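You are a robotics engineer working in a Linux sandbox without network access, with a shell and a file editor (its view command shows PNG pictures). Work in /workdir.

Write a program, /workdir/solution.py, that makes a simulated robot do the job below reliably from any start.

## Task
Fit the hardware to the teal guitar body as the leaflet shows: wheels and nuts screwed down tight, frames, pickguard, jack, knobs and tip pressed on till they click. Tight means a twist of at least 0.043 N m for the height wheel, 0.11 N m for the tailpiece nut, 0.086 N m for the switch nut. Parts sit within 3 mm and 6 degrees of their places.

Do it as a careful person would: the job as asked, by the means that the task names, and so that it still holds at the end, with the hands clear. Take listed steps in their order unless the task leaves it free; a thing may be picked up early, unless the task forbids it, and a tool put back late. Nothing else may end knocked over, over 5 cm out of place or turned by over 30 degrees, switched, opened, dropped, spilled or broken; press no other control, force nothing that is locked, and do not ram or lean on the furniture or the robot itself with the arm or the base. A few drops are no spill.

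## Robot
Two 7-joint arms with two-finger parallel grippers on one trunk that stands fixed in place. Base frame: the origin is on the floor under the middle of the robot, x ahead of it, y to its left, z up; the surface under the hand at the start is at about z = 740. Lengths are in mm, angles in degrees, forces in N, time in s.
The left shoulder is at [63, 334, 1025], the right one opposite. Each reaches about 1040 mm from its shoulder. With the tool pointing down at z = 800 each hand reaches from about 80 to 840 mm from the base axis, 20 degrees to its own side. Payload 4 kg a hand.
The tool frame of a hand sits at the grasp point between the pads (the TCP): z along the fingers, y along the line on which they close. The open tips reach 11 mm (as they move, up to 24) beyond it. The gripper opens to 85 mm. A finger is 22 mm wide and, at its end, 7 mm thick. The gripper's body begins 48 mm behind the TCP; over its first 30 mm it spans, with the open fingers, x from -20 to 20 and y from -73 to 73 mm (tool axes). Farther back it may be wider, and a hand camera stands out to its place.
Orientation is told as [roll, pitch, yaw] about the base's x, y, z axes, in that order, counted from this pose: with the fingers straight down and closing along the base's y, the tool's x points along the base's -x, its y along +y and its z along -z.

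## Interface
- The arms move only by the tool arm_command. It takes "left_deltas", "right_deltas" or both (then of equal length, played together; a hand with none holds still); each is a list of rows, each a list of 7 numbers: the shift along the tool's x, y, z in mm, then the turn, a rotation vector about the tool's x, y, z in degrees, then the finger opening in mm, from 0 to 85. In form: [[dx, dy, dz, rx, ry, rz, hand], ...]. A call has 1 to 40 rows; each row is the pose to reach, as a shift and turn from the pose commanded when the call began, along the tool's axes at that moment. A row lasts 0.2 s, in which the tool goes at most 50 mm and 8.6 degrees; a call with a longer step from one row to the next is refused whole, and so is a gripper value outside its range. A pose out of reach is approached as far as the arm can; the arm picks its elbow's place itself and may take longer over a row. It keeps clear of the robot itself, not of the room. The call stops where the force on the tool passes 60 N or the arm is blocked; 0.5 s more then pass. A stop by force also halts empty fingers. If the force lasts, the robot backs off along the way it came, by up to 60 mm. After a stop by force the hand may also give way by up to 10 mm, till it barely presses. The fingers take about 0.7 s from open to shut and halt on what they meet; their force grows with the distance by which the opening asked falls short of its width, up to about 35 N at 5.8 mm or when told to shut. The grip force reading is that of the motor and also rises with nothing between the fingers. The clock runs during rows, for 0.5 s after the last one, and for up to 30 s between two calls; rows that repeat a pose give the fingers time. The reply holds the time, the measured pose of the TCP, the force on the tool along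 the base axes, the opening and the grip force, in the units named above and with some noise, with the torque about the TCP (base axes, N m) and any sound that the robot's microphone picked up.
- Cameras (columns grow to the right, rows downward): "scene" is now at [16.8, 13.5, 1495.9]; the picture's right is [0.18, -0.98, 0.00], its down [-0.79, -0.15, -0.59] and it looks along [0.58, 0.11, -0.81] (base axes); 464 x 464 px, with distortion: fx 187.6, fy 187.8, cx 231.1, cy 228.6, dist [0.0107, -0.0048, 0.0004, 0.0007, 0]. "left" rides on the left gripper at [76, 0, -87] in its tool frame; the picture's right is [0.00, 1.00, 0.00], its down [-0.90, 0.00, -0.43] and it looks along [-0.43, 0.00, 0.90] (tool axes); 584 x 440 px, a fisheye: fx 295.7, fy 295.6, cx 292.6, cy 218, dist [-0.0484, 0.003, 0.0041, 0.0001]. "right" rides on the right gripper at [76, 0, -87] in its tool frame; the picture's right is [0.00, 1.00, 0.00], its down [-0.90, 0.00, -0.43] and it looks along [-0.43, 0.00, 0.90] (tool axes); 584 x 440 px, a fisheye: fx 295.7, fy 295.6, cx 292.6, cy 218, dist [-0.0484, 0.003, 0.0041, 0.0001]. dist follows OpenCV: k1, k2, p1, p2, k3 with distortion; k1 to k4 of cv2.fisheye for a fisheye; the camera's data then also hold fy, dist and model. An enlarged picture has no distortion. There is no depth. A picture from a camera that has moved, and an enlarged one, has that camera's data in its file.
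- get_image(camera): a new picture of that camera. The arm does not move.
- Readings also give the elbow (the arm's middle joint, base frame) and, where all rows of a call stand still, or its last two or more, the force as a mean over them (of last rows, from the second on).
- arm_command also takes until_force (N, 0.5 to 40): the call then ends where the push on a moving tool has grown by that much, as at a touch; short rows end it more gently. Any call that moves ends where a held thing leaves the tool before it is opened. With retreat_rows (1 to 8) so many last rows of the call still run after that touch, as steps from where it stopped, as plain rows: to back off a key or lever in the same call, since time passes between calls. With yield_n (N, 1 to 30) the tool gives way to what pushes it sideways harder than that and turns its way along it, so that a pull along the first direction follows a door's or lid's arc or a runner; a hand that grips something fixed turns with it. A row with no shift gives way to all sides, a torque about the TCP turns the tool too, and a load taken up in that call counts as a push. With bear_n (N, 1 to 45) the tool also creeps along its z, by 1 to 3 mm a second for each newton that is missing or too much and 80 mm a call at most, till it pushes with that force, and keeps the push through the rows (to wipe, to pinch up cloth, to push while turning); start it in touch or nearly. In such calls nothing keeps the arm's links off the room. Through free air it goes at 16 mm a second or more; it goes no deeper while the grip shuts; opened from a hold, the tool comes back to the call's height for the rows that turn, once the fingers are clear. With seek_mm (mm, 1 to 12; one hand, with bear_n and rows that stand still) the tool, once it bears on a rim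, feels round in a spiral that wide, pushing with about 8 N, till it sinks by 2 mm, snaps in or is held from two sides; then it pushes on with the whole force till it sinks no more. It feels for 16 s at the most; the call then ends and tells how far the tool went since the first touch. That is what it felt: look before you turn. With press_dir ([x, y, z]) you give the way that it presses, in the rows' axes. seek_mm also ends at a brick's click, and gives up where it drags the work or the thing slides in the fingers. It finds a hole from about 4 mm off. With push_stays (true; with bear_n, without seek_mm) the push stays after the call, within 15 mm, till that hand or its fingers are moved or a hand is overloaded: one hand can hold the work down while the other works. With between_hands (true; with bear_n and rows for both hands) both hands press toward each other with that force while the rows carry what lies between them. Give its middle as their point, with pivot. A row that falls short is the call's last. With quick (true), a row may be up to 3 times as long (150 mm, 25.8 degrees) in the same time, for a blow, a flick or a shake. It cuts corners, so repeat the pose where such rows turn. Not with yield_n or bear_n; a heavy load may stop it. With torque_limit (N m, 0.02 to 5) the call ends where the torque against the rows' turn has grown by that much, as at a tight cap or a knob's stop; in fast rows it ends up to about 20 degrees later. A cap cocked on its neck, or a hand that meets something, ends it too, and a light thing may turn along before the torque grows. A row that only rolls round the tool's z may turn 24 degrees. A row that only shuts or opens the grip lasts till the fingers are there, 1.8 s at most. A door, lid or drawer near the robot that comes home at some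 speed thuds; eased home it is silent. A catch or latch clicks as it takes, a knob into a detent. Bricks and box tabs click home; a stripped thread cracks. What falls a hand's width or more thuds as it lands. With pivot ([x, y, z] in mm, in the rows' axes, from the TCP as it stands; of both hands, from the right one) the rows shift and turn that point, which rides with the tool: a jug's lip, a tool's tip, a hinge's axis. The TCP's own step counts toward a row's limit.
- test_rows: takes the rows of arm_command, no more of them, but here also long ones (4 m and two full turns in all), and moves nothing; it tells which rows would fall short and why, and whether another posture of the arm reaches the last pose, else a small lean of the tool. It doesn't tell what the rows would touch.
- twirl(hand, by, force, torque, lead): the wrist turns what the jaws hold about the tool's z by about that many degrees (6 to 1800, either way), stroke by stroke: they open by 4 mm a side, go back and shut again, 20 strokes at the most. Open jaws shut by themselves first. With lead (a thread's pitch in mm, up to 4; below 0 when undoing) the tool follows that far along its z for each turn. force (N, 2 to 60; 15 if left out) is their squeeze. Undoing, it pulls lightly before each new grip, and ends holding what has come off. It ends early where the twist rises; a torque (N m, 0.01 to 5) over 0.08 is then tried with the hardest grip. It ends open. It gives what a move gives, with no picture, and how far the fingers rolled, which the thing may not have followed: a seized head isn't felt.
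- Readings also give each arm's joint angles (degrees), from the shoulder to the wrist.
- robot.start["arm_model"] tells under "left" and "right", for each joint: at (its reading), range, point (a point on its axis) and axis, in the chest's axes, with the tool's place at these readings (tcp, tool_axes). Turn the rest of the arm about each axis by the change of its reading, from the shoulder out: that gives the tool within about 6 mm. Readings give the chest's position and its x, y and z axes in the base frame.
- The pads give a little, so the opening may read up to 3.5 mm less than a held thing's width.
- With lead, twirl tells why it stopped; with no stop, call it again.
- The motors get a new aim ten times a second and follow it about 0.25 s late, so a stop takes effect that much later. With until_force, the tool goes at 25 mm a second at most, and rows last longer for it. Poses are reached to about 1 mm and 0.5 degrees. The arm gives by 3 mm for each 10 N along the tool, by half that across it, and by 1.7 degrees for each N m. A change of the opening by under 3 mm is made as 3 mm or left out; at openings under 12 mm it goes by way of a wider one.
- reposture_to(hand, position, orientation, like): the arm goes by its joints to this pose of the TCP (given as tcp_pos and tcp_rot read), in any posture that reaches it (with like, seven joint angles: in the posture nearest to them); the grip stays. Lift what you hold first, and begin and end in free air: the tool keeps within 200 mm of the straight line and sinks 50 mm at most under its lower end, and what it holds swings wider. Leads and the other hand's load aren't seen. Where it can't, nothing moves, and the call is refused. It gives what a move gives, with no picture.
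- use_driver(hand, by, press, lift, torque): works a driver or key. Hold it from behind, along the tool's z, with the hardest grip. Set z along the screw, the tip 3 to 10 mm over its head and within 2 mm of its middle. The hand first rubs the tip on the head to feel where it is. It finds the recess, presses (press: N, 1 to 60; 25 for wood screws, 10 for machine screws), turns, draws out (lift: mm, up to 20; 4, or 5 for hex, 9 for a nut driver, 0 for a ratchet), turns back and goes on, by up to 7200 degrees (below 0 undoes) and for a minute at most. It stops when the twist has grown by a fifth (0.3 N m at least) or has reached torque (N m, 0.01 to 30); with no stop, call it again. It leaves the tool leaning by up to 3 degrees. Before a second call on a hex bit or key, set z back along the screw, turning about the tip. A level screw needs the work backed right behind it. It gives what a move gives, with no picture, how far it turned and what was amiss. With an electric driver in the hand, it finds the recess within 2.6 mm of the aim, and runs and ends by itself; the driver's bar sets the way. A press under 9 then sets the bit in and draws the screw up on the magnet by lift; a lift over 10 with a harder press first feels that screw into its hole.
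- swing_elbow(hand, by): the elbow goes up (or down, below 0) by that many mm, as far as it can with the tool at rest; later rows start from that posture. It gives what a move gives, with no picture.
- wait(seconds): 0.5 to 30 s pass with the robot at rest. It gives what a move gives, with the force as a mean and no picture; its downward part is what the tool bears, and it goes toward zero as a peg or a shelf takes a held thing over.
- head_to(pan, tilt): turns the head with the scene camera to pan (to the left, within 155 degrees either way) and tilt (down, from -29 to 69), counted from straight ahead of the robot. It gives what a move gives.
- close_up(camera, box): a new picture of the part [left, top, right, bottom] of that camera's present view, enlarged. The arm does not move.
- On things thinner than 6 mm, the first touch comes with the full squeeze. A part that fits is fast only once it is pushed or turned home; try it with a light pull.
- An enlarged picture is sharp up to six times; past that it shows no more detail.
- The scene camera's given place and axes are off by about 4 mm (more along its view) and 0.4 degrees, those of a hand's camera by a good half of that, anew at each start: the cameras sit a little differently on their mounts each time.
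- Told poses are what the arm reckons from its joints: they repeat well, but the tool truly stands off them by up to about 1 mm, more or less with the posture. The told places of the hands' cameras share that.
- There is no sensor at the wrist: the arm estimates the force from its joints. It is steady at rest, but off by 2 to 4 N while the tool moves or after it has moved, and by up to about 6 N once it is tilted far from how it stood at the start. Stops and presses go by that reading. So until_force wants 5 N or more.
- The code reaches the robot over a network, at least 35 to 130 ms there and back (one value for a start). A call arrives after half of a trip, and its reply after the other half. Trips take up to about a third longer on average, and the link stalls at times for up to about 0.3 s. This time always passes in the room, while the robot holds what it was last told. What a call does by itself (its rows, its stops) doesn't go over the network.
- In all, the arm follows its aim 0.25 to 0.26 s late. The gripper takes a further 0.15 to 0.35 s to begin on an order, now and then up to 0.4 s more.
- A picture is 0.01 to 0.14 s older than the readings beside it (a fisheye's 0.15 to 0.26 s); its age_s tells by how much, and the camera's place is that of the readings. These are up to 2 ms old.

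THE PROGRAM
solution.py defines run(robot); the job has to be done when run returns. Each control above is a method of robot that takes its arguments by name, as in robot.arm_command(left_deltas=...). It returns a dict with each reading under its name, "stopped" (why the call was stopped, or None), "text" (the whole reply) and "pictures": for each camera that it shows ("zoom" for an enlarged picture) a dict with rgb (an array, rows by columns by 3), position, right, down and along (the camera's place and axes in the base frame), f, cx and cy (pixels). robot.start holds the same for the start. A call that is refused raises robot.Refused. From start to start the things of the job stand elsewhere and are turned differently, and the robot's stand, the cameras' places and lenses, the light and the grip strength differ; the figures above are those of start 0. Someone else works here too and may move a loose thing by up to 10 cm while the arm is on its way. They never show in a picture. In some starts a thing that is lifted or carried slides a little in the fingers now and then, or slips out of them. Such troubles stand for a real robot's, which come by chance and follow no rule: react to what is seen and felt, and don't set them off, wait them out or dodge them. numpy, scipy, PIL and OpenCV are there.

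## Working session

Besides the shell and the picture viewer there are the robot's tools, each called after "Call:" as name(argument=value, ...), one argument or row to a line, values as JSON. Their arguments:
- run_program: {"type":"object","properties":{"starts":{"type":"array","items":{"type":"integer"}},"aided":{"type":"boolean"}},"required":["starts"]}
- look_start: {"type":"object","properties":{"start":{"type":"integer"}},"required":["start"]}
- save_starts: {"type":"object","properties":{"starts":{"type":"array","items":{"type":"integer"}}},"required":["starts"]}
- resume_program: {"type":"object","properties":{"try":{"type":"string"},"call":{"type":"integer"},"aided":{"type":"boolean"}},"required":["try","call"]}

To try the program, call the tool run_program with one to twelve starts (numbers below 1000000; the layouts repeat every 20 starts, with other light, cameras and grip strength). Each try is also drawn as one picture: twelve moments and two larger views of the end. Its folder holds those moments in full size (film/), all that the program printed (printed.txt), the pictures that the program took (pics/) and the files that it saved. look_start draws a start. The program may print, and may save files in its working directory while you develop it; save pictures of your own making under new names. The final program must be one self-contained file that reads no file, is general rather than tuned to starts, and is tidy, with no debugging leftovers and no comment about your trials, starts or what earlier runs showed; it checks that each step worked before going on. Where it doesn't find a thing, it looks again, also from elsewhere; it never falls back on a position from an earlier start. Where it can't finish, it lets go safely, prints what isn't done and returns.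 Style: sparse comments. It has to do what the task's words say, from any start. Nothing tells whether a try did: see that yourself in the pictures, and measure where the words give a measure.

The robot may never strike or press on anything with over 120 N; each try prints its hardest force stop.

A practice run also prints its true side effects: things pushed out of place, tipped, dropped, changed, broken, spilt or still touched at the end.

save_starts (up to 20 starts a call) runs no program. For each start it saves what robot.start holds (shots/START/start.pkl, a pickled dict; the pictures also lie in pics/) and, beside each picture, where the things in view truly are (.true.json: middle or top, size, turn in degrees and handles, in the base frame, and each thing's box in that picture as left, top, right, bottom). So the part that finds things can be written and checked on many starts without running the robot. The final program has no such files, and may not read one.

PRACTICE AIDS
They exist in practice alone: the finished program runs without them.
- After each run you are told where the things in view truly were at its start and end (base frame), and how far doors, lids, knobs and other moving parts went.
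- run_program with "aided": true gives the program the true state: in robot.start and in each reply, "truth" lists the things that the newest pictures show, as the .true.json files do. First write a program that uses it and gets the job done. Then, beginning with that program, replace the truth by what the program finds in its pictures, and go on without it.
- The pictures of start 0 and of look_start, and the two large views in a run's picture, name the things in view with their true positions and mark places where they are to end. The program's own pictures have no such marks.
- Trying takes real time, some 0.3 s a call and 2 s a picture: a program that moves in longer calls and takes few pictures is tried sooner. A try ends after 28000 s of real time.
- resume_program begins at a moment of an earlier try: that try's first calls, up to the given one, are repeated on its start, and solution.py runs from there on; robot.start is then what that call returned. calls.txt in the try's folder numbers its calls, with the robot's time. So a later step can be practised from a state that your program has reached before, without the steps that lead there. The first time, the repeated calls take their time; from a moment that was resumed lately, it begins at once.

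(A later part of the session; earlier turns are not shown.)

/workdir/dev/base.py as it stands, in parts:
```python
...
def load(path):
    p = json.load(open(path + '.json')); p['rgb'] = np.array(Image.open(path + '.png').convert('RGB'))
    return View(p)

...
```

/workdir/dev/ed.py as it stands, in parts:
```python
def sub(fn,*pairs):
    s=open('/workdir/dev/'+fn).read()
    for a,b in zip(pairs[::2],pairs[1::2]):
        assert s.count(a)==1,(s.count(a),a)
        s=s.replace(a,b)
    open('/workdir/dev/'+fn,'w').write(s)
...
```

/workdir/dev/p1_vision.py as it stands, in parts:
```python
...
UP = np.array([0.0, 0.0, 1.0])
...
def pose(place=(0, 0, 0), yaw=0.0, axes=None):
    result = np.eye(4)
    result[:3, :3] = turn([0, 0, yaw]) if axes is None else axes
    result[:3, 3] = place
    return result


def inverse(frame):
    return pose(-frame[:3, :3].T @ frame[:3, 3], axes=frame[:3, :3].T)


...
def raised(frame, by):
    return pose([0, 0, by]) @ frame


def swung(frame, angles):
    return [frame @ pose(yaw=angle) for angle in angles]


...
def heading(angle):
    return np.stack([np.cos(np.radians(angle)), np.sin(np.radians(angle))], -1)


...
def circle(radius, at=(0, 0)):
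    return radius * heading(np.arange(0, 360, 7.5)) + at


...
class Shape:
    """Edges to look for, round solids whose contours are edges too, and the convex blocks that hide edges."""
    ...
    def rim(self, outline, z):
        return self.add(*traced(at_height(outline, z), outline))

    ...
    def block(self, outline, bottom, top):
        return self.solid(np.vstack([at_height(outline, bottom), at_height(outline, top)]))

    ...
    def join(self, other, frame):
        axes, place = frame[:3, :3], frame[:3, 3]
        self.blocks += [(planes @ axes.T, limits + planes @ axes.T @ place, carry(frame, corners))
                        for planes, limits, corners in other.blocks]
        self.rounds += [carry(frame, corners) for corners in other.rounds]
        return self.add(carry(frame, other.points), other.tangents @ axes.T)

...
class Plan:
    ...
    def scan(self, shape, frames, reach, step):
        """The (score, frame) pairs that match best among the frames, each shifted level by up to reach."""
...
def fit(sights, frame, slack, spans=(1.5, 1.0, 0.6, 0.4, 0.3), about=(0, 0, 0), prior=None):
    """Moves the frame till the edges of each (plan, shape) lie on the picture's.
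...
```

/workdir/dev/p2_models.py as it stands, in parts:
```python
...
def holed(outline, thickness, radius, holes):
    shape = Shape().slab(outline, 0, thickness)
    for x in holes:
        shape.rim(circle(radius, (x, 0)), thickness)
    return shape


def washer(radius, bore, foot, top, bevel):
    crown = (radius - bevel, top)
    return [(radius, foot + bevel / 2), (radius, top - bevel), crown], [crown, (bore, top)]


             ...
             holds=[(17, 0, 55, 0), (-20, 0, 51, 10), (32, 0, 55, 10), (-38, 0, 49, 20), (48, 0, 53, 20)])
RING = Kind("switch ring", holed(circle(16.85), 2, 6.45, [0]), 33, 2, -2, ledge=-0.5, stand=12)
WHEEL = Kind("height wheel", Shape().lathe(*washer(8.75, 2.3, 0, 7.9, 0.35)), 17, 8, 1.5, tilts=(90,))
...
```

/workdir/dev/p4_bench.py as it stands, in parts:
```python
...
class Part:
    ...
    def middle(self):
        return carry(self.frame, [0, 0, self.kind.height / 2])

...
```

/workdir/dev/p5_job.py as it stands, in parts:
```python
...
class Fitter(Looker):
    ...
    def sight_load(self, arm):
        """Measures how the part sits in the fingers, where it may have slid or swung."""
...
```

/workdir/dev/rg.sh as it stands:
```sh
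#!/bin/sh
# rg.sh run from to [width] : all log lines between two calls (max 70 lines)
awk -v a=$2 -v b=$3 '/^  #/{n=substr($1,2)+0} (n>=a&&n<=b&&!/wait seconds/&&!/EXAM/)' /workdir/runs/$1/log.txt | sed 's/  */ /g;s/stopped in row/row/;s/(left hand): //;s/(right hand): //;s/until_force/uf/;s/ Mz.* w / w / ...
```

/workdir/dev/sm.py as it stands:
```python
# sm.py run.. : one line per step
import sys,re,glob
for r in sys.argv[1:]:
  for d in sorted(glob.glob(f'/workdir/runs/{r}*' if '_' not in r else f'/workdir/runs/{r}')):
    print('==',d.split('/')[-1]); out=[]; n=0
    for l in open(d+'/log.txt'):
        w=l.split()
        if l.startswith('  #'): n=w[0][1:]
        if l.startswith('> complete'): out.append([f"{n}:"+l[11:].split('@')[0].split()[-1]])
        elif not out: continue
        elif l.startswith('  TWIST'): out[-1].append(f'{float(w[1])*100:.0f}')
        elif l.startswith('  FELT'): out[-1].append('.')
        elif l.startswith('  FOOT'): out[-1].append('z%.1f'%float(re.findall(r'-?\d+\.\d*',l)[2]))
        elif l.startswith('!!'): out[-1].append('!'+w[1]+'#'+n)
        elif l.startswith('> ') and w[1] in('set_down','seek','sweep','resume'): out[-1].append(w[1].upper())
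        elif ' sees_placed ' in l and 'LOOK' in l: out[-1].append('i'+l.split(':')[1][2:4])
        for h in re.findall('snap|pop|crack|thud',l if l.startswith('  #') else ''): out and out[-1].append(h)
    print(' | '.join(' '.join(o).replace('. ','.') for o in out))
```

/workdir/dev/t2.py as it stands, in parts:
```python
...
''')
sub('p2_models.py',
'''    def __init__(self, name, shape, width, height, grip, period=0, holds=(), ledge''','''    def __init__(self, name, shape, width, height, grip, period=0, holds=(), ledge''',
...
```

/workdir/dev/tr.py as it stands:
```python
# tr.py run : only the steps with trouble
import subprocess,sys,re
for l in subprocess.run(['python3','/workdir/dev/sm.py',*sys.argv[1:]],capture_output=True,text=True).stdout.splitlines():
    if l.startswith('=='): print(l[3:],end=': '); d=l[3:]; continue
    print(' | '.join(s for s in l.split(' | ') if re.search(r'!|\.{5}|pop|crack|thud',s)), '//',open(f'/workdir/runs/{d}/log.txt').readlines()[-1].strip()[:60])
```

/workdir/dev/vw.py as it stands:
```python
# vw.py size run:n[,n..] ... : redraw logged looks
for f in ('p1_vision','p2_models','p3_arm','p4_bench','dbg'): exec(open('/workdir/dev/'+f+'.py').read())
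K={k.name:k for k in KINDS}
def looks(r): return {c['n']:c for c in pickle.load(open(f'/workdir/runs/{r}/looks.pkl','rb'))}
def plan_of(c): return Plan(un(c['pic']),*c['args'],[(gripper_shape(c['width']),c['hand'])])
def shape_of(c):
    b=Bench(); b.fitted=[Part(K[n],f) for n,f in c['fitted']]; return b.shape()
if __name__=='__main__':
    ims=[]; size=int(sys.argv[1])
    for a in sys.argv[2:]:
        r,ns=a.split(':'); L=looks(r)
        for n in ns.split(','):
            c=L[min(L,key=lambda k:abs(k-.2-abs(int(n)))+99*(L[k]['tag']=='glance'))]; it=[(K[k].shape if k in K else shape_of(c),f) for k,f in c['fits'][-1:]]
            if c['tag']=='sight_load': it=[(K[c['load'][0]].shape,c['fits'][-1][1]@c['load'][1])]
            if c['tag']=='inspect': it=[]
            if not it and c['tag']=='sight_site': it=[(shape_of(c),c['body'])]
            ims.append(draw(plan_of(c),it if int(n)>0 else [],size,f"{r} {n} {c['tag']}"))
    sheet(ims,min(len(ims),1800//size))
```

```bash
cd /workdir/dev && ./rg.sh 045_start159 286 340 210; python3 tr.py 045 | cut -c1-200
```

```text
 LOOK 286 glance 
 LOOK 288 examine brige:0.83 brige:0.83 fit 0.00 tone [0. 0.31 0.75] trust 0.66 nov 0.92 slant 90
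 #289 470.2 l 3r w26 > 462.4 449.8 795.3 | -0.1 0.0 -108.1 F -0.7 1.2 0.6 w 25.2 0.0 
 #290 472.1 l 7r w26 uf=9 > 462.0 449.9 768.5 | -0.1 0.0 -108.1 F 0.7 2.1 1.9 w 25.2 0.1 
 #291 473.5 l 2r w0 > 462.2 449.6 769.5 | -0.1 0.0 -108.6 F 0.4 1.7 2.6 w 14.0 29.4 
 #292 474.6 l 3r w0 > 462.1 450.0 781.2 | -0.1 0.0 -108.6 F 0.7 1.7 0.5 w 14.0 29.6 
> set_down left bridge@(0.0, 0.0) [614s]
> lay left [465.73 461.99 747.3 ] [87.75 23.51 23.51] [616s]
 #293 477.9 l 9r w0 > 469.4 455.5 799.6 | -0.2 -0.1 -150.1 F -2.0 -0.2 -2.5 w 14.0 29.6 
 #294 479.1 l 3r w0 > 468.8 455.8 782.0 | 0.0 0.2 -150.1 F -0.2 1.6 0.1 w 14.0 29.7 
 #295 482.1 l 24r w0 uf=6 > 469.1 456.2 769.5 | 0.0 0.1 -150.1 F 1.7 0.1 1.8 w 14.0 30.2  row 12 TOUCH
 #296 483.4 l 2r w20 > 469.1 456.1 769.5 | 0.0 0.1 -150.1 F 1.6 0.0 1.5 w 20.0 0.0 
 FOOT [-82.49 279.26 -39.81] [87.66 23.51 23.7 ]
 #297 484.8 l 4r w20 > 469.2 455.8 809.5 | 0.0 0.2 -150.1 F -0.6 0.8 0.1 w 20.0 0.1 
 #298 485.8 l 2r w0 > 463.1 465.2 796.4 | 0.1 0.1 -150.1 F -0.4 0.8 1.4 w 0.0 22.7 
 #299 488.7 l 12r w0 uf=12 > 457.3 476.9 769.3 | 0.0 0.1 -150.1 F 0.4 1.9 0.1 w 0.0 22.7 
 #300 490.1 l 4r w0 > 457.6 476.6 809.5 | -0.1 -0.1 -150.1 F 1.1 -0.1 -0.4 w 0.0 22.4 
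> pick left bridge[462.1 468.3 740. ] bridge@(0.0, 0.0) [625s]
 #301 491.6 l 4r w27 > 444.9 458.9 841.5 | -0.1 -0.1 -150.1 F -0.4 1.7 0.7 w 26.8 0.1 
 LOOK 303 glance 
 LOOK 305 examine brige:0.70 brige:0.49 fit 0.10 tone [-0.25 0.25 0.37] trust 0.50 nov 0.69 slant 90
!! pick Setback('the bridge was not where it had been seen')
> seek bridge[462.1 468.3 740. ] bridge@(0.0, 0.0) [631s]
 #306 499.4 l 19r w27 > 261.2 680.6 1024.8 | 0.1 -0.1 -30.5 F 0.7 0.2 0.4 w 26.8 0.1 
 #309 506.0 l 23r w85 > 504.2 189.6 963.4 | 2.1 7.4 -179.9 F -0.2 1.7 -0.8 w 85.1 0.0 
 LOOK 308 glance 
 #312 511.3 l 10r w85 > 421.0 459.8 946.2 | -2.6 7.6 179.7 F 2.1 0.9 1.2 w 85.1 0.1 
 LOOK 311 remeasure other:0.73 fit 0.68 [547.91 183.11 787.1 ] [-0. 0. -0.]
> scout left [462.08 468.31 740. ] 150 150 bridge 0.33 [642s]
 LOOK 315 examine brige:0.86 brige:0.86 fit 0.00 tone [0.49 0.02 0.33] trust 0.66 nov 0.95 slant 90
> pick left bridge[466.9 461.5 747.3]/90/30 bridge@(0.0, 0.0) [658s]
 #316 527.2 l 8r w26 > 470.1 456.0 843.3 | 0.0 -0.3 -149.7 F 0.4 1.8 0.1 w 25.2 0.0 
 LOOK 318 glance 
 LOOK 320 examine brige:0.77 brige:0.77 fit 0.00 tone [-0.75 0.38 0.79] trust 0.65 nov 0.96 slant 90
 #321 532.0 l 3r w26 > 469.0 454.2 795.0 | 0.0 -0.3 -149.7 F -0.3 0.3 0.8 w 25.2 0.0 
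 #322 533.9 l 7r w26 uf=9 > 469.1 453.9 769.4 | 0.0 -0.3 -149.7 F 0.8 0.3 0.2 w 25.2 0.1 
 #323 535.2 l 2r w0 > 469.1 454.0 769.3 | 0.0 -0.3 -149.7 F 0.7 0.4 0.4 w 14.0 29.9 
 #324 536.4 l 3r w0 > 469.0 454.0 781.1 | 0.0 -0.3 -149.7 F 0.7 0.3 0.3 w 14.0 30.1 
> set_down left bridge@(0.0, 0.0) [670s]
> lay left [465.73 461.99 747.3 ] [87.75 23.51 23.51] [671s]
 #325 538.7 l 4r w0 > 469.4 455.6 799.8 | 0.0 -0.1 -150.1 F -0.2 0.7 -0.4 w 14.0 29.9 
 #326 539.9 l 3r w0 > 468.9 455.5 781.4 | 0.0 -0.1 -150.1 F 2.6 1.8 0.9 w 14.0 29.5 
 #327 543.2 l 24r w0 uf=6 > 469.6 455.3 769.2 | 0.0 -0.2 -150.1 F -0.5 0.2 0.9 w 14.0 29.2  row 14 TOUCH
 #328 544.6 l 2r w20 > 469.6 455.2 769.2 | 0.0 -0.2 -150.1 F -0.3 0.0 0.1 w 20.0 0.1 
 FOOT [-81.84 278.14 -39.9 ] [87.78 23.42 23.57]
 #329 545.8 l 3r w20 > 469.2 456.0 809.3 | 0.0 -0.2 -150.2 F 0.7 2.0 -0.9 w 20.0 0.0 
 #330 547.2 l 2r w0 > 463.5 466.0 796.7 | 0.0 -0.2 -150.1 F 0.8 1.7 0.9 w 0.0 22.7 
 #331 550.2 l 12r w0 uf=12 > 457.1 477.1 769.8 | 0.0 -0.2 -150.1 F 1.7 0.2 1.3 w 0.0 22.8 
 #332 551.5 l 4r w0 > 457.9 476.9 809.4 | 0.0 -0.1 -150.2 F -0.1 0.3 0.5 w 0.0 22.4 
> pick left bridge[462.1 468.3 740. ] bridge@(0.0, 0.0) [679s]
 #333 553.0 l 4r w27 > 444.8 458.0 840.9 | 0.1 0.1 -150.1 F 0.6 1.5 0.7 w 26.8 0.1 
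 LOOK 335 glance 
 LOOK 337 examine brige:0.70 brige:0.50 fit 0.12 tone [-0.18 0.29 0.38] trust 0.59 nov 0.84 slant 90
!! pick Setback('the bridge was not where it had been seen')
> pick left bridge[470.9 463.2 747.3]/90/30 bridge@(0.0, 0.0) [684s]
 #338 557.4 l 4r w26 > 474.2 457.0 844.5 | 0.1 0.0 -150.1 F -0.4 1.6 -0.4 w 26.8 0.0 
045_start152: 447:frame !pick#457 SEEK .z0.6 snap i80 | 494:jack .......z-4.1 i79 snap i78 | 565:knob .....z3.3 snap i75 // real 2079.304360151291 fitted 20 missing []
045_start153:  // real 1838.6802024841309 fitted 20 missing []
045_start154: 89:tailpiece !insert#102 SEEK .z3.0 i82 | 223:bridge !insert#234 SEEK .z10.0 i82 | 591:knob !insert#602 SEEK .z3.7 snap i73 // real 2069.644919872284 fitted 20 missing []
045_start155: 225:nut !insert#236 SEEK .z16.4 16 10 14 20 19 9 13 12 i83 // real 1989.4938435554504 fitted 20 missing []
045_start156: 195:bridge !pick#204 SEEK .z10.1 i86 // real 1925.0500657558441 fitted 20 missing []
045_start157: 601:knob .....z3.9 snap i71 | 638:ring ................!insert#704 ...............z2.1 i84 // real 2249.715756177902 fitted 20 missing []
045_start158: 565:knob !insert#576 SEEK .z3.6 snap i67 // real 2070.021515607834 fitted 20 missing []
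045_start159: 196:wheel !insert#207 SEEK .z4.1 2 2 6 20 20 10 10 20 i81 | 262:bridge !insert#273 SEEK SET_DOWN z-39.8 !pick#304 SEEK SET_DOWN z-39.9 !pick#336 SET_DOWN z-39.9 !pick#358 SEEK SET_DOWN z
045_start160: 482:plate !insert#493 SEEK SWEEP .z-1.1 i86 // real 2138.584363222122 fitted 20 missing []
045_start161: 445:jack SET_DOWN z-46.7 .....z-4.1 snap i71 // real 1940.6299653053284 fitted 20 missing []
045_start162: 155:wheel !pick#164 SEEK .z4.5 2 5 7 5 15 19 7 12 i79 // real 1877.3982293605804 fitted 20 missing []
045_start163: 89:tailpiece !pick#99 SEEK .z3.0 i81 // real 1812.3080410957336 fitted 20 missing []
```

```bash
cd /workdir/dev && python3 vw.py 480 045_start159:283,288,305,-305,315,-320
```

```text
(no output)
```

View /workdir/pics/t.png

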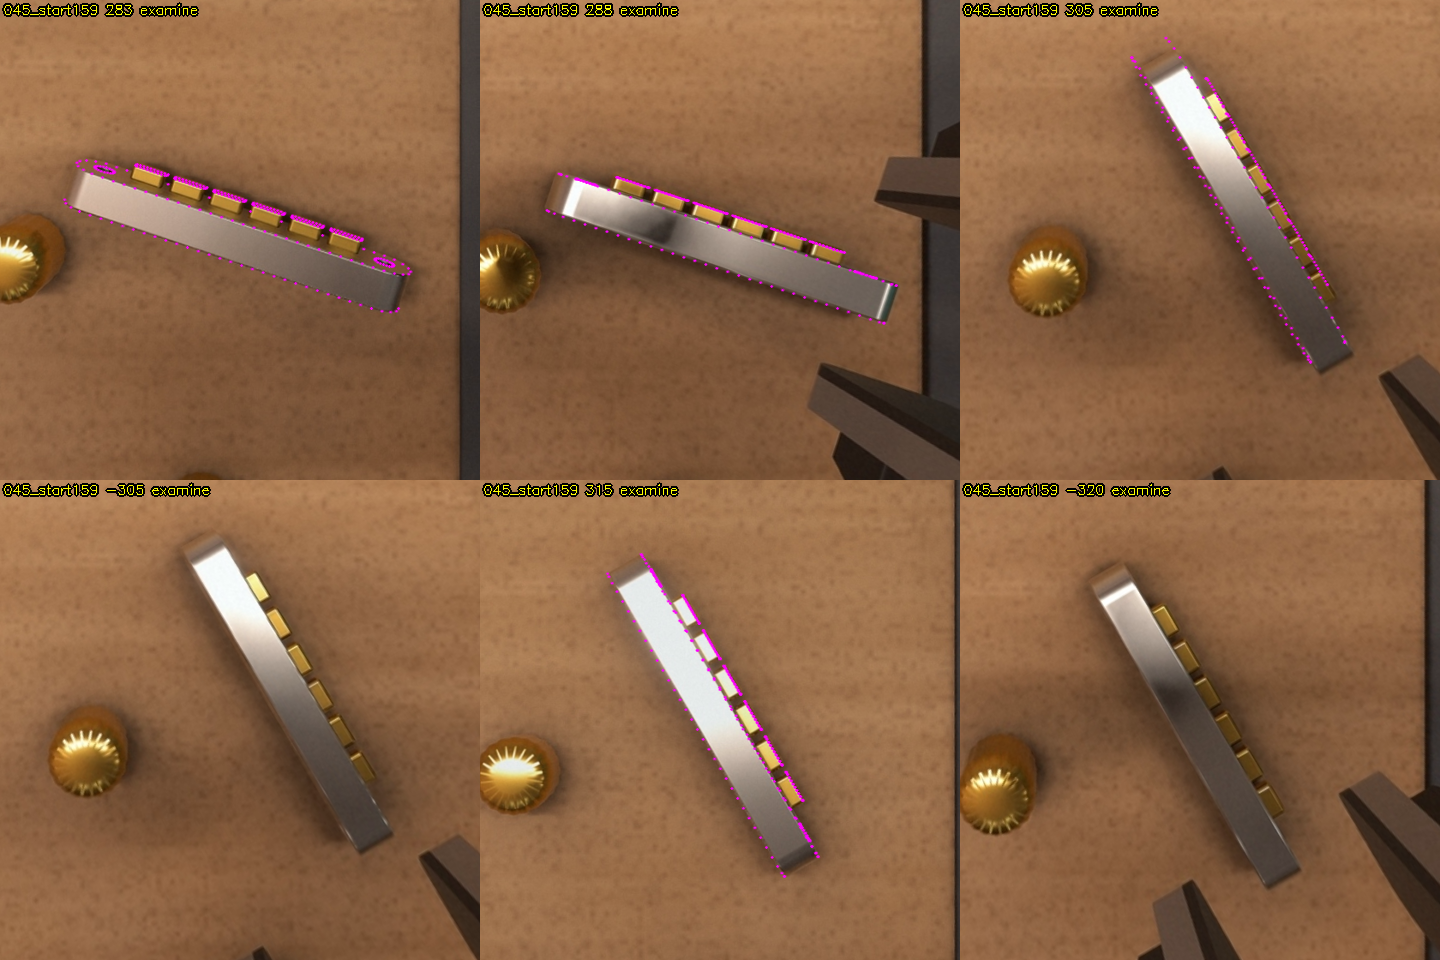

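```bash
cd /workdir/dev && cat x8.py; python3 vw.py 400 043_start149:-169,-186,-196,-232,232,244; ./rg.sh 043_start149 169 183 150; ./rg.sh 045_start157 645 675 150
```

```text
def tip_over(job,site,sign):
    arm,part=job.choose(site); kind=site.kind
    g=kind.grip; kind.grip=kind.height*.4 if kind is BRIDGE else 2; Kind.grasps.cache_clear()
    for _ in range(3):
        try: job.pick(arm,part,site); break
        except Setback: job.recover(site); arm,part=job.choose(site)
    kind.grip=g; Kind.grasps.cache_clear()
    mid=pose(UP*kind.height/2); up=min((arm.load.frame@mid@pose(axes=turn([a,0,0]))@inverse(mid) for a in (0,90,-90)),key=lambda f:tilt_of(arm.frame@f))
    real=arm.load.frame
    arm.load.frame=max((up@mid@pose(axes=turn([a,0,0]))@inverse(mid) for a in (82,-82)),key=lambda f:angle_between(f,real))
    job.set_down(arm,site); arm.lost=job.bench.loose.pop(); job.recover(site)
    print([(t['name'],t['tilt']) for t in NEW if kind.name in t['name'] and 'nut' not in t['name']],[show(p) for p in job.bench.loose if p.kind is kind])
    return [t for t in NEW if kind.name in t['name'] and 'nut' not in t['name'] and t['tilt']>45]
_landings=Fitter.landings
def far(self,arm):
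    load,kind=arm.load,arm.load.kind; rest=kind.rest(0); lean=lean_of(rest@inverse(load.frame))
    frame=pose(axes=attitude(0,-(norm(lean)-59.5)*unit(lean)))@rest; low=lowest(frame@inverse(load.frame),hand_boxes(arm.span,arm.span+7))
    yield raised(frame,max(0,-low)+np.random.uniform(25,60))
def MAIN(job):
    job.survey()
    for i in (3,0):
        site=STEPS[i]; Fitter.landings=far
        try:
            for k in range(5):
                if tip_over(job,site,1): break
        except Setback as e: print(e)
        Fitter.landings=_landings
        if i==3: site.caught=site.seat=2
        try: job.complete(site); print('done',site.kind.name)
        except Exception as e: print('SKIPPED',e); put_away(job)
 #170 300.7 l 3r w30 > 482.8 502.4 795.8 | 0.0 0.0 -127.7 F 1.7 0.5 1.2 w 29.2 0.1 
 #171 302.7 l 7r w30 uf=9 > 482.8 502.3 769.9 | 0.0 0.0 -127.7 F 0.9 0.0 0.9 w 29.2 0.1 
 #172 304.1 l 2r w0 > 482.8 502.4 769.9 | 0.0 0.0 -127.4 F 0.8 -0.1 0.4 w 18.1 42.6 
 #173 305.3 l 3r w0 > 482.8 502.7 781.8 | 0.0 0.0 -127.3 F -0.1 0.6 -1.7 w 18.1 42.5 
> set_down left bridge@(0.0, 0.0) [414s]
> lay left [504.53 483.04 752.12] [128.98 74.47 22.77] [415s]
 #174 308.2 l 5r w0 > 502.6 471.7 799.9 | 0.1 -0.1 -119.9 F 0.4 0.8 -1.4 w 18.1 42.8 
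 #175 309.4 l 3r w0 > 502.8 471.6 781.3 | 0.1 -0.1 -120.0 F 0.8 1.1 -1.4 w 18.1 42.9 
 #176 312.5 l 24r w0 uf=6 > 503.4 472.3 769.9 | 0.1 -0.1 -119.9 F 1.4 0.6 2.6 w 18.1 42.7  row 12 TOUCH
 #177 313.9 l 2r w25 > 502.4 472.2 770.0 | 0.1 -0.1 -119.9 F 1.0 0.5 1.7 w 24.8 0.1 
 FOOT [5.42 349.33 -34.8 ] [128.81 74.52 22.73]
 #178 315.3 l 4r w25 > 502.5 472.6 810.2 | 0.1 -0.1 -119.9 F 0.0 0.0 -1.9 w 24.8 0.1 
 #179 316.3 l 2r w0 > 495.7 488.2 789.9 | -0.1 0.2 -120.0 F 1.8 0.0 -1.0 w 0.0 35.1 
 #180 319.3 l 12r w0 uf=12 > 489.4 492.1 765.8 | -0.2 0.2 -120.0 F 1.4 -0.5 0.8 w 0.0 34.4 
 #181 320.7 l 4r w0 > 489.0 491.7 805.8 | -0.1 0.2 -120.0 F 1.1 -0.2 -1.8 w 0.0 34.4 
> pick left bridge[489.7 491.6 747.3]/90/60 bridge@(0.0, 0.0) [428s]
 #182 322.2 l 4r w26 > 495.9 487.8 844.4 | -0.2 0.2 -120.0 F -0.3 1.3 -0.3 w 25.9 0.1 
 LOOK 644 glance 
 LOOK 646 examine swing:0.85 swiip:0.48 fit 0.58 tone [0.48 0.15 0.2 ] trust 0.75 nov 0.00 slant 0
 #647 1219.6 r 3r w45 > 695.7 -437.0 799.1 | 0.1 0.1 120.0 F 0.7 1.7 1.8 w 44.6 0.1 
 #648 1221.5 r 7r w45 uf=9 > 694.9 -436.6 773.1 | 0.2 0.1 120.0 F 0.7 0.7 2.6 w 44.6 0.1 
 #649 1223.4 r 2r w0 > 695.1 -436.7 773.5 | 0.1 0.1 120.0 F 0.7 0.7 2.7 w 32.8 30.9 
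 #650 1224.6 r 3r w0 > 695.2 -437.0 785.3 | 0.1 0.1 120.0 F 1.6 1.2 -0.1 w 32.8 30.4 
> insert right switch ring@(88.0, -147.0) [1519s]
 #651 1228.7 r 17r w0 > 573.9 -106.6 854.0 | -0.2 0.1 149.8 F 0.8 1.0 2.1 w 32.8 30.5 
 LOOK 653 sight_site other:0.53 other:0.52 fit 0.15 [498.87 33.22 786.97] [0. -0. -0.02]
 LOCAL [-0.02 0.01 -0. ] [0. -0. 0.]
 #654 1231.4 r 2r w0 > 586.7 -113.8 851.9 | -0.2 0.1 149.8 F 0.5 1.4 1.1 w 32.8 31.0 
 LOOK 656 sight_load other:0.71 other:0.71 fit 0.23 [584.51 -112.06 852.41] [-0.11 -0.26 149.8 ]
 HELD [2.7 -0.23 -21.48] [0.11 -0.21 -120. ]
 #657 1234.2 r 3r w0 > 588.7 -114.9 836.7 | -0.2 0.1 149.8 F 0.0 0.5 4.1 w 32.8 30.9 
 #658 1238.9 r 22r w0 uf=7 > 589.3 -115.3 816.0 | 0.1 0.2 150.1 F -0.1 2.4 3.1 w 32.8 30.6  row 20 TOUCH
 FELT switch_ring right -0.26 -0.12 7.54 4.5
 #659 1240.2 r 4r w0 > 588.6 -114.9 837.4 | 0.1 0.2 150.1 F 2.1 1.1 0.7 w 32.8 31.2 
 #660 1241.2 r 2r w0 > 588.6 -115.1 836.0 | 0.1 0.2 150.1 F 1.4 1.3 2.1 w 32.8 30.0 
 #661 1245.7 r 22r w0 uf=7 > 588.7 -115.2 815.9 | 0.1 0.2 150.1 F 0.4 1.9 3.2 w 32.8 30.5  row 19 TOUCH
 FELT switch_ring right 0.31 0.09 7.44 4.4
 #662 1247.0 r 4r w0 > 588.8 -115.1 837.9 | 0.1 0.2 150.1 F 0.9 1.5 1.6 w 32.8 30.5 
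 #663 1248.0 r 2r w0 > 588.8 -115.2 836.3 | 0.1 0.2 150.1 F 1.4 1.4 2.1 w 32.8 30.7 
 #664 1252.3 r 22r w0 uf=7 > 589.4 -115.5 815.8 | 0.1 0.2 150.1 F 0.9 0.7 4.4 w 32.8 30.7  row 18 TOUCH
 FELT switch_ring right -0.45 0.0 7.34 4.3
 #665 1253.7 r 4r w0 > 589.2 -115.7 837.4 | 0.1 0.2 150.1 F 0.2 2.0 1.0 w 32.8 30.4 
 #666 1254.7 r 2r w0 > 589.1 -115.0 836.2 | 0.1 0.2 149.6 F 1.2 2.4 2.2 w 32.8 30.7 
 #667 1258.9 r 22r w0 uf=7 > 588.7 -114.6 816.0 | 0.1 0.2 149.6 F 0.6 0.5 4.9 w 32.8 30.9  row 18 TOUCH
 FELT switch_ring right 0.61 -0.45 7.54 4.5
 #668 1260.3 r 4r w0 > 588.5 -114.5 837.1 | 0.1 0.2 149.6 F 0.9 2.0 -0.1 w 32.8 30.4 
 #669 1261.3 r 2r w0 > 588.4 -115.9 836.6 | 0.1 0.2 150.1 F 0.9 2.9 1.1 w 32.8 31.1 
 #670 1265.7 r 22r w0 uf=7 > 588.7 -115.9 815.8 | 0.1 0.2 150.1 F 0.4 1.8 4.3 w 32.8 30.6  row 19 TOUCH
 FELT switch_ring right -0.04 0.7 7.34 4.3
 #671 1267.1 r 4r w0 > 588.4 -115.5 837.0 | 0.2 -0.2 150.1 F 0.2 0.8 1.3 w 32.8 30.3 
 #672 1268.1 r 2r w0 > 589.3 -115.8 835.6 | 0.1 0.1 150.0 F 0.2 0.7 1.8 w 32.8 30.8 
 #673 1272.7 r 22r w0 uf=7 > 590.1 -115.6 815.9 | 0.0 0.2 150.1 F 0.9 0.6 3.0 w 32.8 31.2  row 20 TOUCH
 FELT switch_ring right -1.1 -0.3 7.44 4.4
 #674 1274.1 r 4r w0 > 590.0 -114.8 837.7 | 0.0 0.3 150.1 F 1.8 1.3 1.6 w 32.8 31.3 
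 #675 1275.0 r 2r w0 > 587.6 -114.4 836.6 | 0.0 0.3 150.1 F 1.4 1.7 1.7 w 32.8 31.0 
```

View /workdir/pics/t.png

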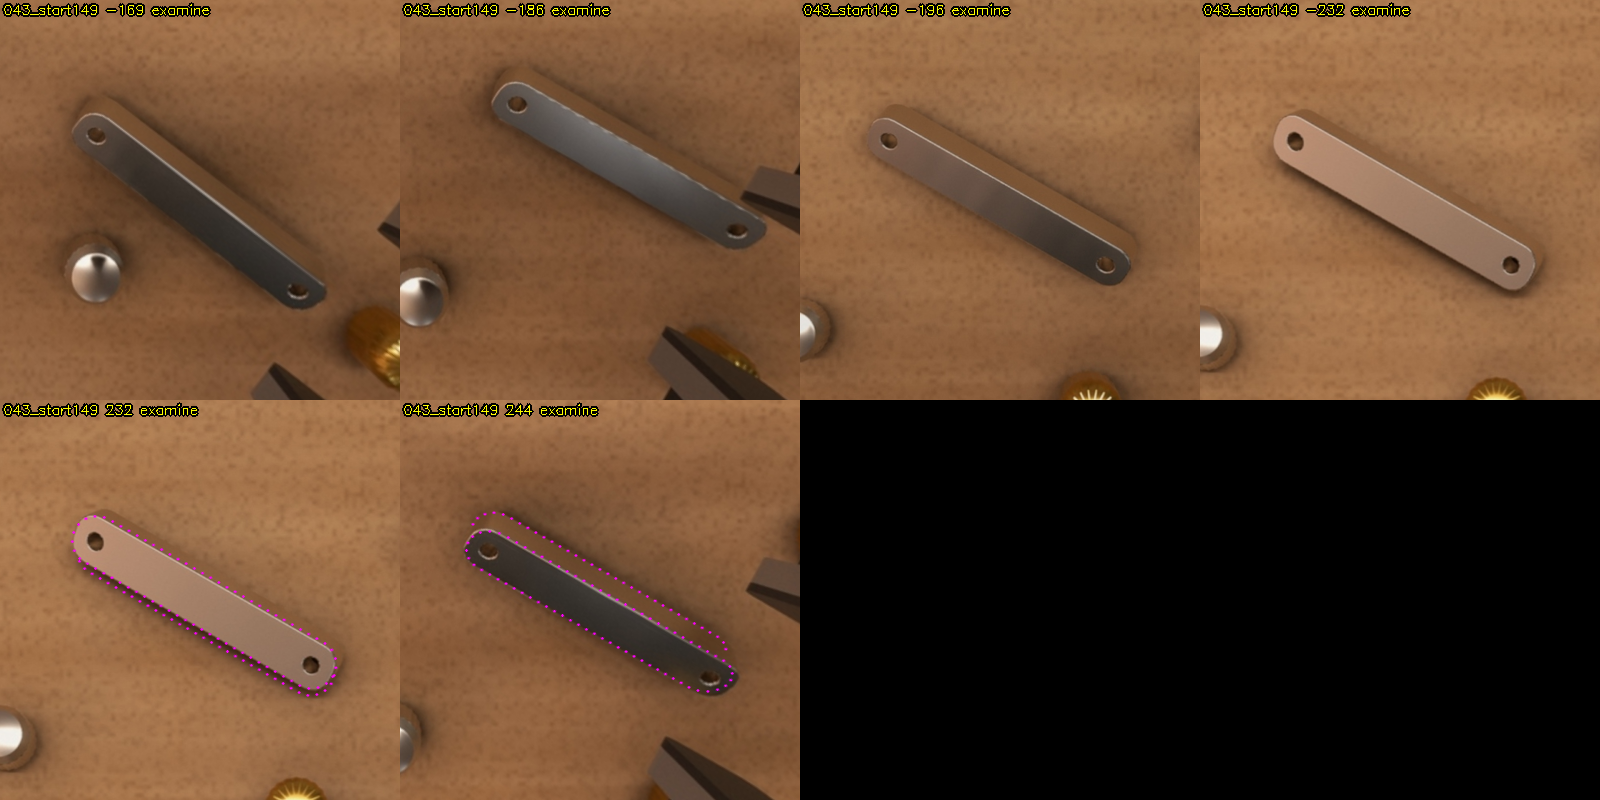

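```bash
cd /workdir/dev && awk '/^  #/{n=substr($1,2)+0} (n>=703&&n<=760)' ../runs/045_start157/log.txt | grep -E 'LOOK|HELD|FELT|LOCAL' | cut -c1-130 | sed -n '1,5p;18,24p'; grep -h -A12 '^> insert.*switch ring' ../runs/045_*/log.txt | grep -E 'sight_load|HELD' | sed -E 's/ +/ /g' | cut -c1-62 | paste - - ; python3 vw.py 400 045_start157:646,653,656,-656
```

```text
  FELT switch_ring right -1.13 0.19 7.44 4.4
  LOOK 708 sight_site other:0.50 other:0.48 fit 0.23 [498.86  33.33 786.96] [ 0.   -0.   -0.04]
  LOCAL [-0.19 -0.02  0.  ] [ 0. -0. -0.]
  LOOK 711 sight_load other:0.68 other:0.68 fit 0.21 [ 588.81 -116.17  852.3 ] [ -0.11  -0.24 150.12]
  HELD [  2.55  -0.14 -21.47] [   0.18   -0.25 -119.97]
  FELT switch_ring right -0.26 0.92 7.35 4.4
  FELT switch_ring right -0.79 -0.81 7.56 4.6
  FELT switch_ring right 1.99 0.54 2.15 -0.8
  LOOK 759 sees_placed swing:0.84
 LOOK 698 sight_load other:0.74 other:0.73 fit 0.57 [585.73 -1	 HELD [ 0.04 0.06 -20.87] [ 0.24 0.01 -119.91]
 LOOK 630 sight_load other:0.72 other:0.69 fit 0.52 [636.42 -6	 HELD [ -0.44 0.01 -21.64] [ -0.47 0.12 -120.2 ]
 LOOK 710 sight_load other:0.72 other:0.70 fit 0.58 [ 585.99 -	 HELD [ -0.13 0.03 -21.11] [ -0.24 0.22 -105.12]
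 LOOK 650 sight_load other:0.77 other:0.74 fit 0.63 [ 635.63 -	 HELD [ 0.04 -0.16 -21.21] [ -0.04 0.14 -119.82]
 LOOK 626 sight_load other:0.70 other:0.68 fit 0.55 [635.9 -64	 HELD [ 1.45 -0.12 -21.28] [ -0.01 -0.13 -120. ]
 LOOK 656 sight_load other:0.71 other:0.71 fit 0.23 [ 584.51 -	 HELD [ 2.7 -0.23 -21.48] [ 0.11 -0.21 -120. ]
 LOOK 711 sight_load other:0.68 other:0.68 fit 0.21 [ 588.81 -	 HELD [ 2.55 -0.14 -21.47] [ 0.18 -0.25 -119.97]
 LOOK 688 sight_load other:0.74 other:0.73 fit 0.59 [ 636.75 -	 HELD [ 0.43 -0.19 -21.21] [ -0.15 0.06 -119.92]
 LOOK 1098 sight_load other:0.70 other:0.69 fit 0.60 [635.43 3	 HELD [ 0.16 0.05 -21.58] [ 0.27 -0.22 -134.99]
 LOOK 665 sight_load other:0.73 other:0.72 fit 0.45 [685.12 -6	 HELD [ 0.26 0.03 -21.59] [ -0.03 -0.38 -119.88]
 LOOK 645 sight_load other:0.76 other:0.76 fit 0.59 [633.98 -1	 HELD [ 0.79 0.03 -21.17] [ 3.76 -1.56 -135.18]
 LOOK 642 sight_load other:0.73 other:0.73 fit 0.60 [584.59 36	 HELD [ -0.31 -0.03 -21.32] [ -0.25 -0.01 -135. ]
 LOOK 629 sight_load other:0.74 other:0.73 fit 0.57 [536.17 -6	 HELD [ 0.22 -0.06 -20.53] [ -0.38 0.06 -119.78]
```

View /workdir/pics/t.png

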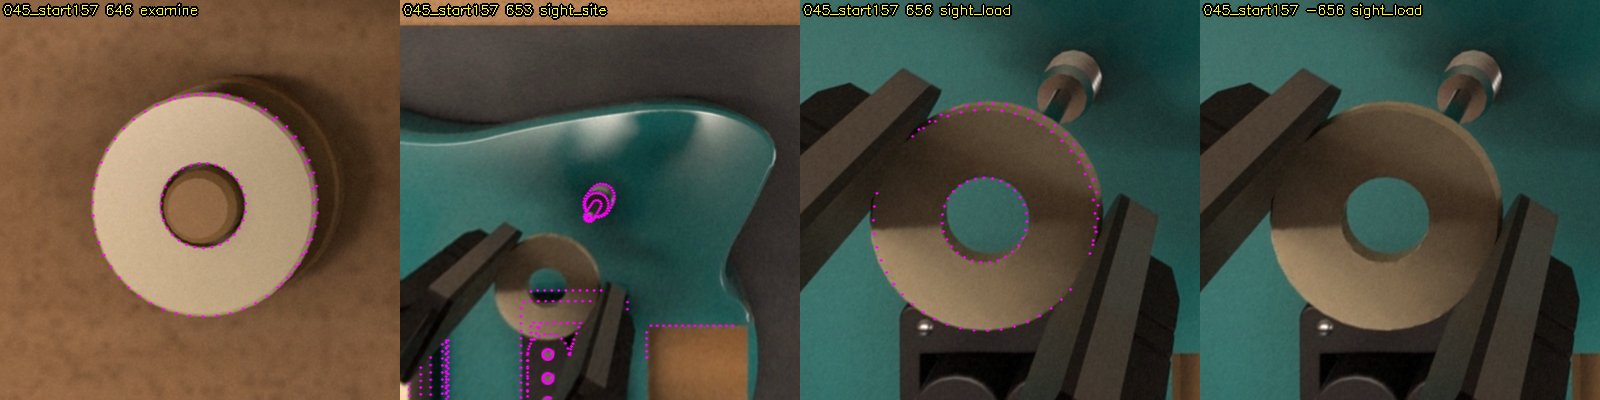

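```bash
cd /workdir/dev && cat ih.py; cat ed.py; python3 - <<'E'
from ed import *
sub('p2_models.py','''def washer(radius''','''def ring_shape():
    shape, segment = Shape(), Shape().block(16.85 * heading(np.arange(-67.5, 68, 7.5)), 0, 2)
    for frame in swung(pose(), range(0, 360, 45)):
        shape.join(segment, frame)
    for radius, z in itertools.product((16.85, 6.45), (0, 2)):
        shape.rim(circle(radius), z)
    return shape


def washer(radius''','holed(circle(16.85), 2, 6.45, [0])','ring_shape()')
E
```

```text
exec(open('vw.py').read().split("if __name__")[0]); exec(open('p5_job.py').read())
from multiprocessing import Pool
from types import SimpleNamespace as NS
def one(d):
    out=[]
    for n,c in looks(d).items():
        if c['tag']!='sight_load': continue
        kind,held=K[c['load'][0]],c['load'][1]; plan=plan_of(c)
        a=NS(load=Part(kind,held),frame=c['hand'],span=c['width'],look=lambda *x:plan); Fitter.sight_load(None,a)
        m=a.load.frame@inverse(held); v=a.load.middle()-Part(kind,held).middle()
        if norm(turn_of(m))>2.5 or abs(v[2])>1 or norm(v)>2.5: print(d[9:],n,kind.name,v,turn_of(m)); out.append(draw(plan,[(kind.shape,c['hand']@a.load.frame)],300,f'{d[9:]}:{n}'))
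    return out
R=sum(Pool(2).map(one,[d.split('/')[-1] for r in sys.argv[1:] for d in sorted(glob.glob(f'/workdir/runs/{r}*'))]),[])
sheet(R[:12],6)
def sub(fn,*pairs):
    s=open('/workdir/dev/'+fn).read()
    for a,b in zip(pairs[::2],pairs[1::2]):
        assert s.count(a)==1,(s.count(a),a)
        s=s.replace(a,b)
    open('/workdir/dev/'+fn,'w').write(s)
def cut(fn,a,b,new):
    s=open('/workdir/dev/'+fn).read(); i=s.index(a); j=s.index(b,i+1) if b else len(s)
    open('/workdir/dev/'+fn,'w').write(s[:i]+new+s[j:])
```

```bash
cd /workdir/dev && cat > ir.py <<'E'
exec(open('vw.py').read().split("if __name__")[0]); exec(open('p5_job.py').read())
from types import SimpleNamespace as NS
print(len(RING.skin))
for d in sorted(glob.glob('/workdir/runs/045*')):
    d=d.split('/')[-1]
    for n,c in looks(d).items():
        if c['tag']=='sight_load' and c['load'][0]==RING.name:
            kind,held=K[c['load'][0]],c['load'][1]; plan=plan_of(c)
            a=NS(load=Part(kind,held),frame=c['hand'],span=c['width'],look=lambda *x:plan); Fitter.sight_load(None,a)
            print(d[9:],n,held[:3,3],a.load.frame[:3,3],round(plan.scan(kind.shape,[c['hand']@a.load.frame],.5,.5)[0][0],2))
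        if c['tag'] in('examine','sees_placed') and c['scores'] and max(c['scores'],key=lambda s:s[1])[0]==RING.name:
            plan=plan_of(c); s,f=plan.scan(RING.shape,[pose(c['args'][1]-UP)],8,.6)[0]
            print('      ',c['tag'][:4],round(max(s for _,s in c['scores']),2),round(s,2),round(fit([(plan,RING.shape)],f,[3,3,.1,0,0,0])[1].min(),2),end='')
E
python3 ir.py
```

```text
571
       exam 0.85 0.85 0.49       exam 0.84 0.82 0.56152 698 [  0.33   0.   -20.9 ] [  0.04   0.03 -20.86] 0.74
       sees 0.83 0.69 0.41       exam 0.85 0.85 0.42       exam 0.83 0.82 0.32153 630 [ -0.57   0.   -21.6 ] [ -0.45  -0.01 -21.63] 0.68
       sees 0.82 0.7 0.55       exam 0.86 0.86 0.58       exam 0.86 0.86 0.57154 710 [ -0.21   0.   -21.1 ] [ -0.11   0.05 -21.1 ] 0.68
       sees 0.84 0.7 0.41       exam 0.86 0.87 0.58       exam 0.85 0.85 0.57155 650 [ -0.21   0.   -21.2 ] [  0.05  -0.18 -21.21] 0.76
       sees 0.85 0.73 0.48       exam 0.85 0.86 0.29       exam 0.83 0.82 0.6156 626 [  0.62   0.   -21.3 ] [  1.49  -0.11 -21.28] 0.65
       sees 0.81 0.67 0.5       exam 0.84 0.85 0.5       exam 0.85 0.83 0.58157 656 [  0.01   0.   -21.5 ] [  2.78  -0.33 -21.48] 0.65
157 711 [  2.7   -0.23 -21.48] [  2.82  -0.31 -21.48] 0.63
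       sees 0.84 0.7 0.54       exam 0.85 0.86 0.56       exam 0.84 0.84 0.56158 688 [  0.51   0.   -21.2 ] [  0.44  -0.22 -21.21] 0.73
       sees 0.83 0.71 0.49       exam 0.85 0.84 0.52       exam 0.81 0.81 0.53159 1098 [ -0.13   0.   -21.6 ] [  0.13  -0.   -21.58] 0.71
       sees 0.8 0.67 0.49       exam 0.86 0.87 0.56       exam 0.85 0.84 0.64160 665 [  0.05   0.   -21.59] [  0.27   0.03 -21.59] 0.7
       sees 0.83 0.68 0.5       exam 0.88 0.89 0.33       exam 0.86 0.85 0.57161 645 [  0.37  -0.   -21.21] [  0.8    0.03 -21.17] 0.76
       sees 0.84 0.72 0.53       exam 0.86 0.87 0.53       exam 0.84 0.84 0.55162 642 [ -0.67   0.   -21.3 ] [ -0.32  -0.06 -21.32] 0.71
       sees 0.84 0.7 0.57       exam 0.87 0.87 0.58       exam 0.86 0.85 0.57163 629 [  0.34   0.   -20.5 ] [  0.21  -0.11 -20.54] 0.73
       sees 0.84 0.7 0.54
```

```bash
cd /workdir/dev && cat > ir.py <<'E'
exec(open('vw.py').read().split("if __name")[0]); exec(open('p5_job.py').read())
old=holed(circle(16.85), 2, 6.45, [0])
for d in sorted(glob.glob('/workdir/runs/045*')):
    d=d.split('/')[-1]
    for n,c in looks(d).items():
        if c['tag']=='sight_load' and c['load'][0]==RING.name:
            held=c['load'][1]; plan=plan_of(c); hand=c['hand']; out=[]
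            for sh in (old,RING.shape):
                shape=Shape().join(sh,held); mid=Part(RING,held).middle()
                s0,f=plan.scan(shape,[hand],1.5,.5)[0]
                s1,g=plan.scan(shape,[raised(hand,z) for z in np.arange(-10.5,5,1.5)],1.5,.5)[0]
                f,su=fit([(plan,shape)],g,[1,1,3,.3,.5,1],about=mid)
                out+=[round(s0,2),round(s1,2),(inverse(hand)@f@held)[:3,3]-held[:3,3],round(su.mean(),2),'|']
            print(d[9:],n,*out)
E
python3 ir.py
```

```text
152 698 0.72 0.72 [-0.64  0.05  0.55] 0.73 | 0.74 0.74 [-0.67  0.04  0.6 ] 0.75 |
153 630 0.68 0.68 [ 0.34  0.   -0.36] 0.69 | 0.69 0.69 [ 0.36 -0.02 -0.38] 0.71 |
154 710 0.68 0.69 [-0.26  0.01  0.48] 0.66 | 0.69 0.7 [-0.25  0.03  0.48] 0.7 |
155 650 0.74 0.74 [ 0.31 -0.19 -0.09] 0.77 | 0.75 0.75 [ 0.32 -0.19 -0.09] 0.78 |
156 626 0.65 0.67 [-0.17 -0.02  1.26] 0.68 | 0.66 0.67 [-0.16 -0.03  1.27] 0.7 |
157 656 0.62 0.71 [ 0.43 -0.06  2.89] 0.59 | 0.64 0.71 [ 0.55 -0.29  2.79] 0.65 |
157 711 0.64 0.68 [-1.25 -0.08  1.48] 0.63 | 0.66 0.69 [-1.39 -0.09  1.82] 0.69 |
158 688 0.72 0.72 [-0.08 -0.22 -0.02] 0.72 | 0.74 0.74 [-0.09 -0.22  0.02] 0.74 |
159 1098 0.68 0.68 [0.02 0.02 0.36] 0.69 | 0.7 0.7 [ 0.04 -0.    0.33] 0.7 |
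160 665 0.68 0.7 [-0.79  0.08  1.26] 0.73 | 0.7 0.71 [-0.79  0.07  1.28] 0.75 |
161 645 0.75 0.75 [0.36 0.05 0.11] 0.72 | 0.76 0.76 [0.37 0.02 0.14] 0.74 |
162 642 0.73 0.73 [ 0.44 -0.03 -0.19] 0.75 | 0.74 0.74 [ 0.46 -0.06 -0.19] 0.76 |
163 629 0.72 0.72 [ 0.17 -0.08 -0.45] 0.77 | 0.73 0.73 [ 0.18 -0.09 -0.46] 0.78 |
```

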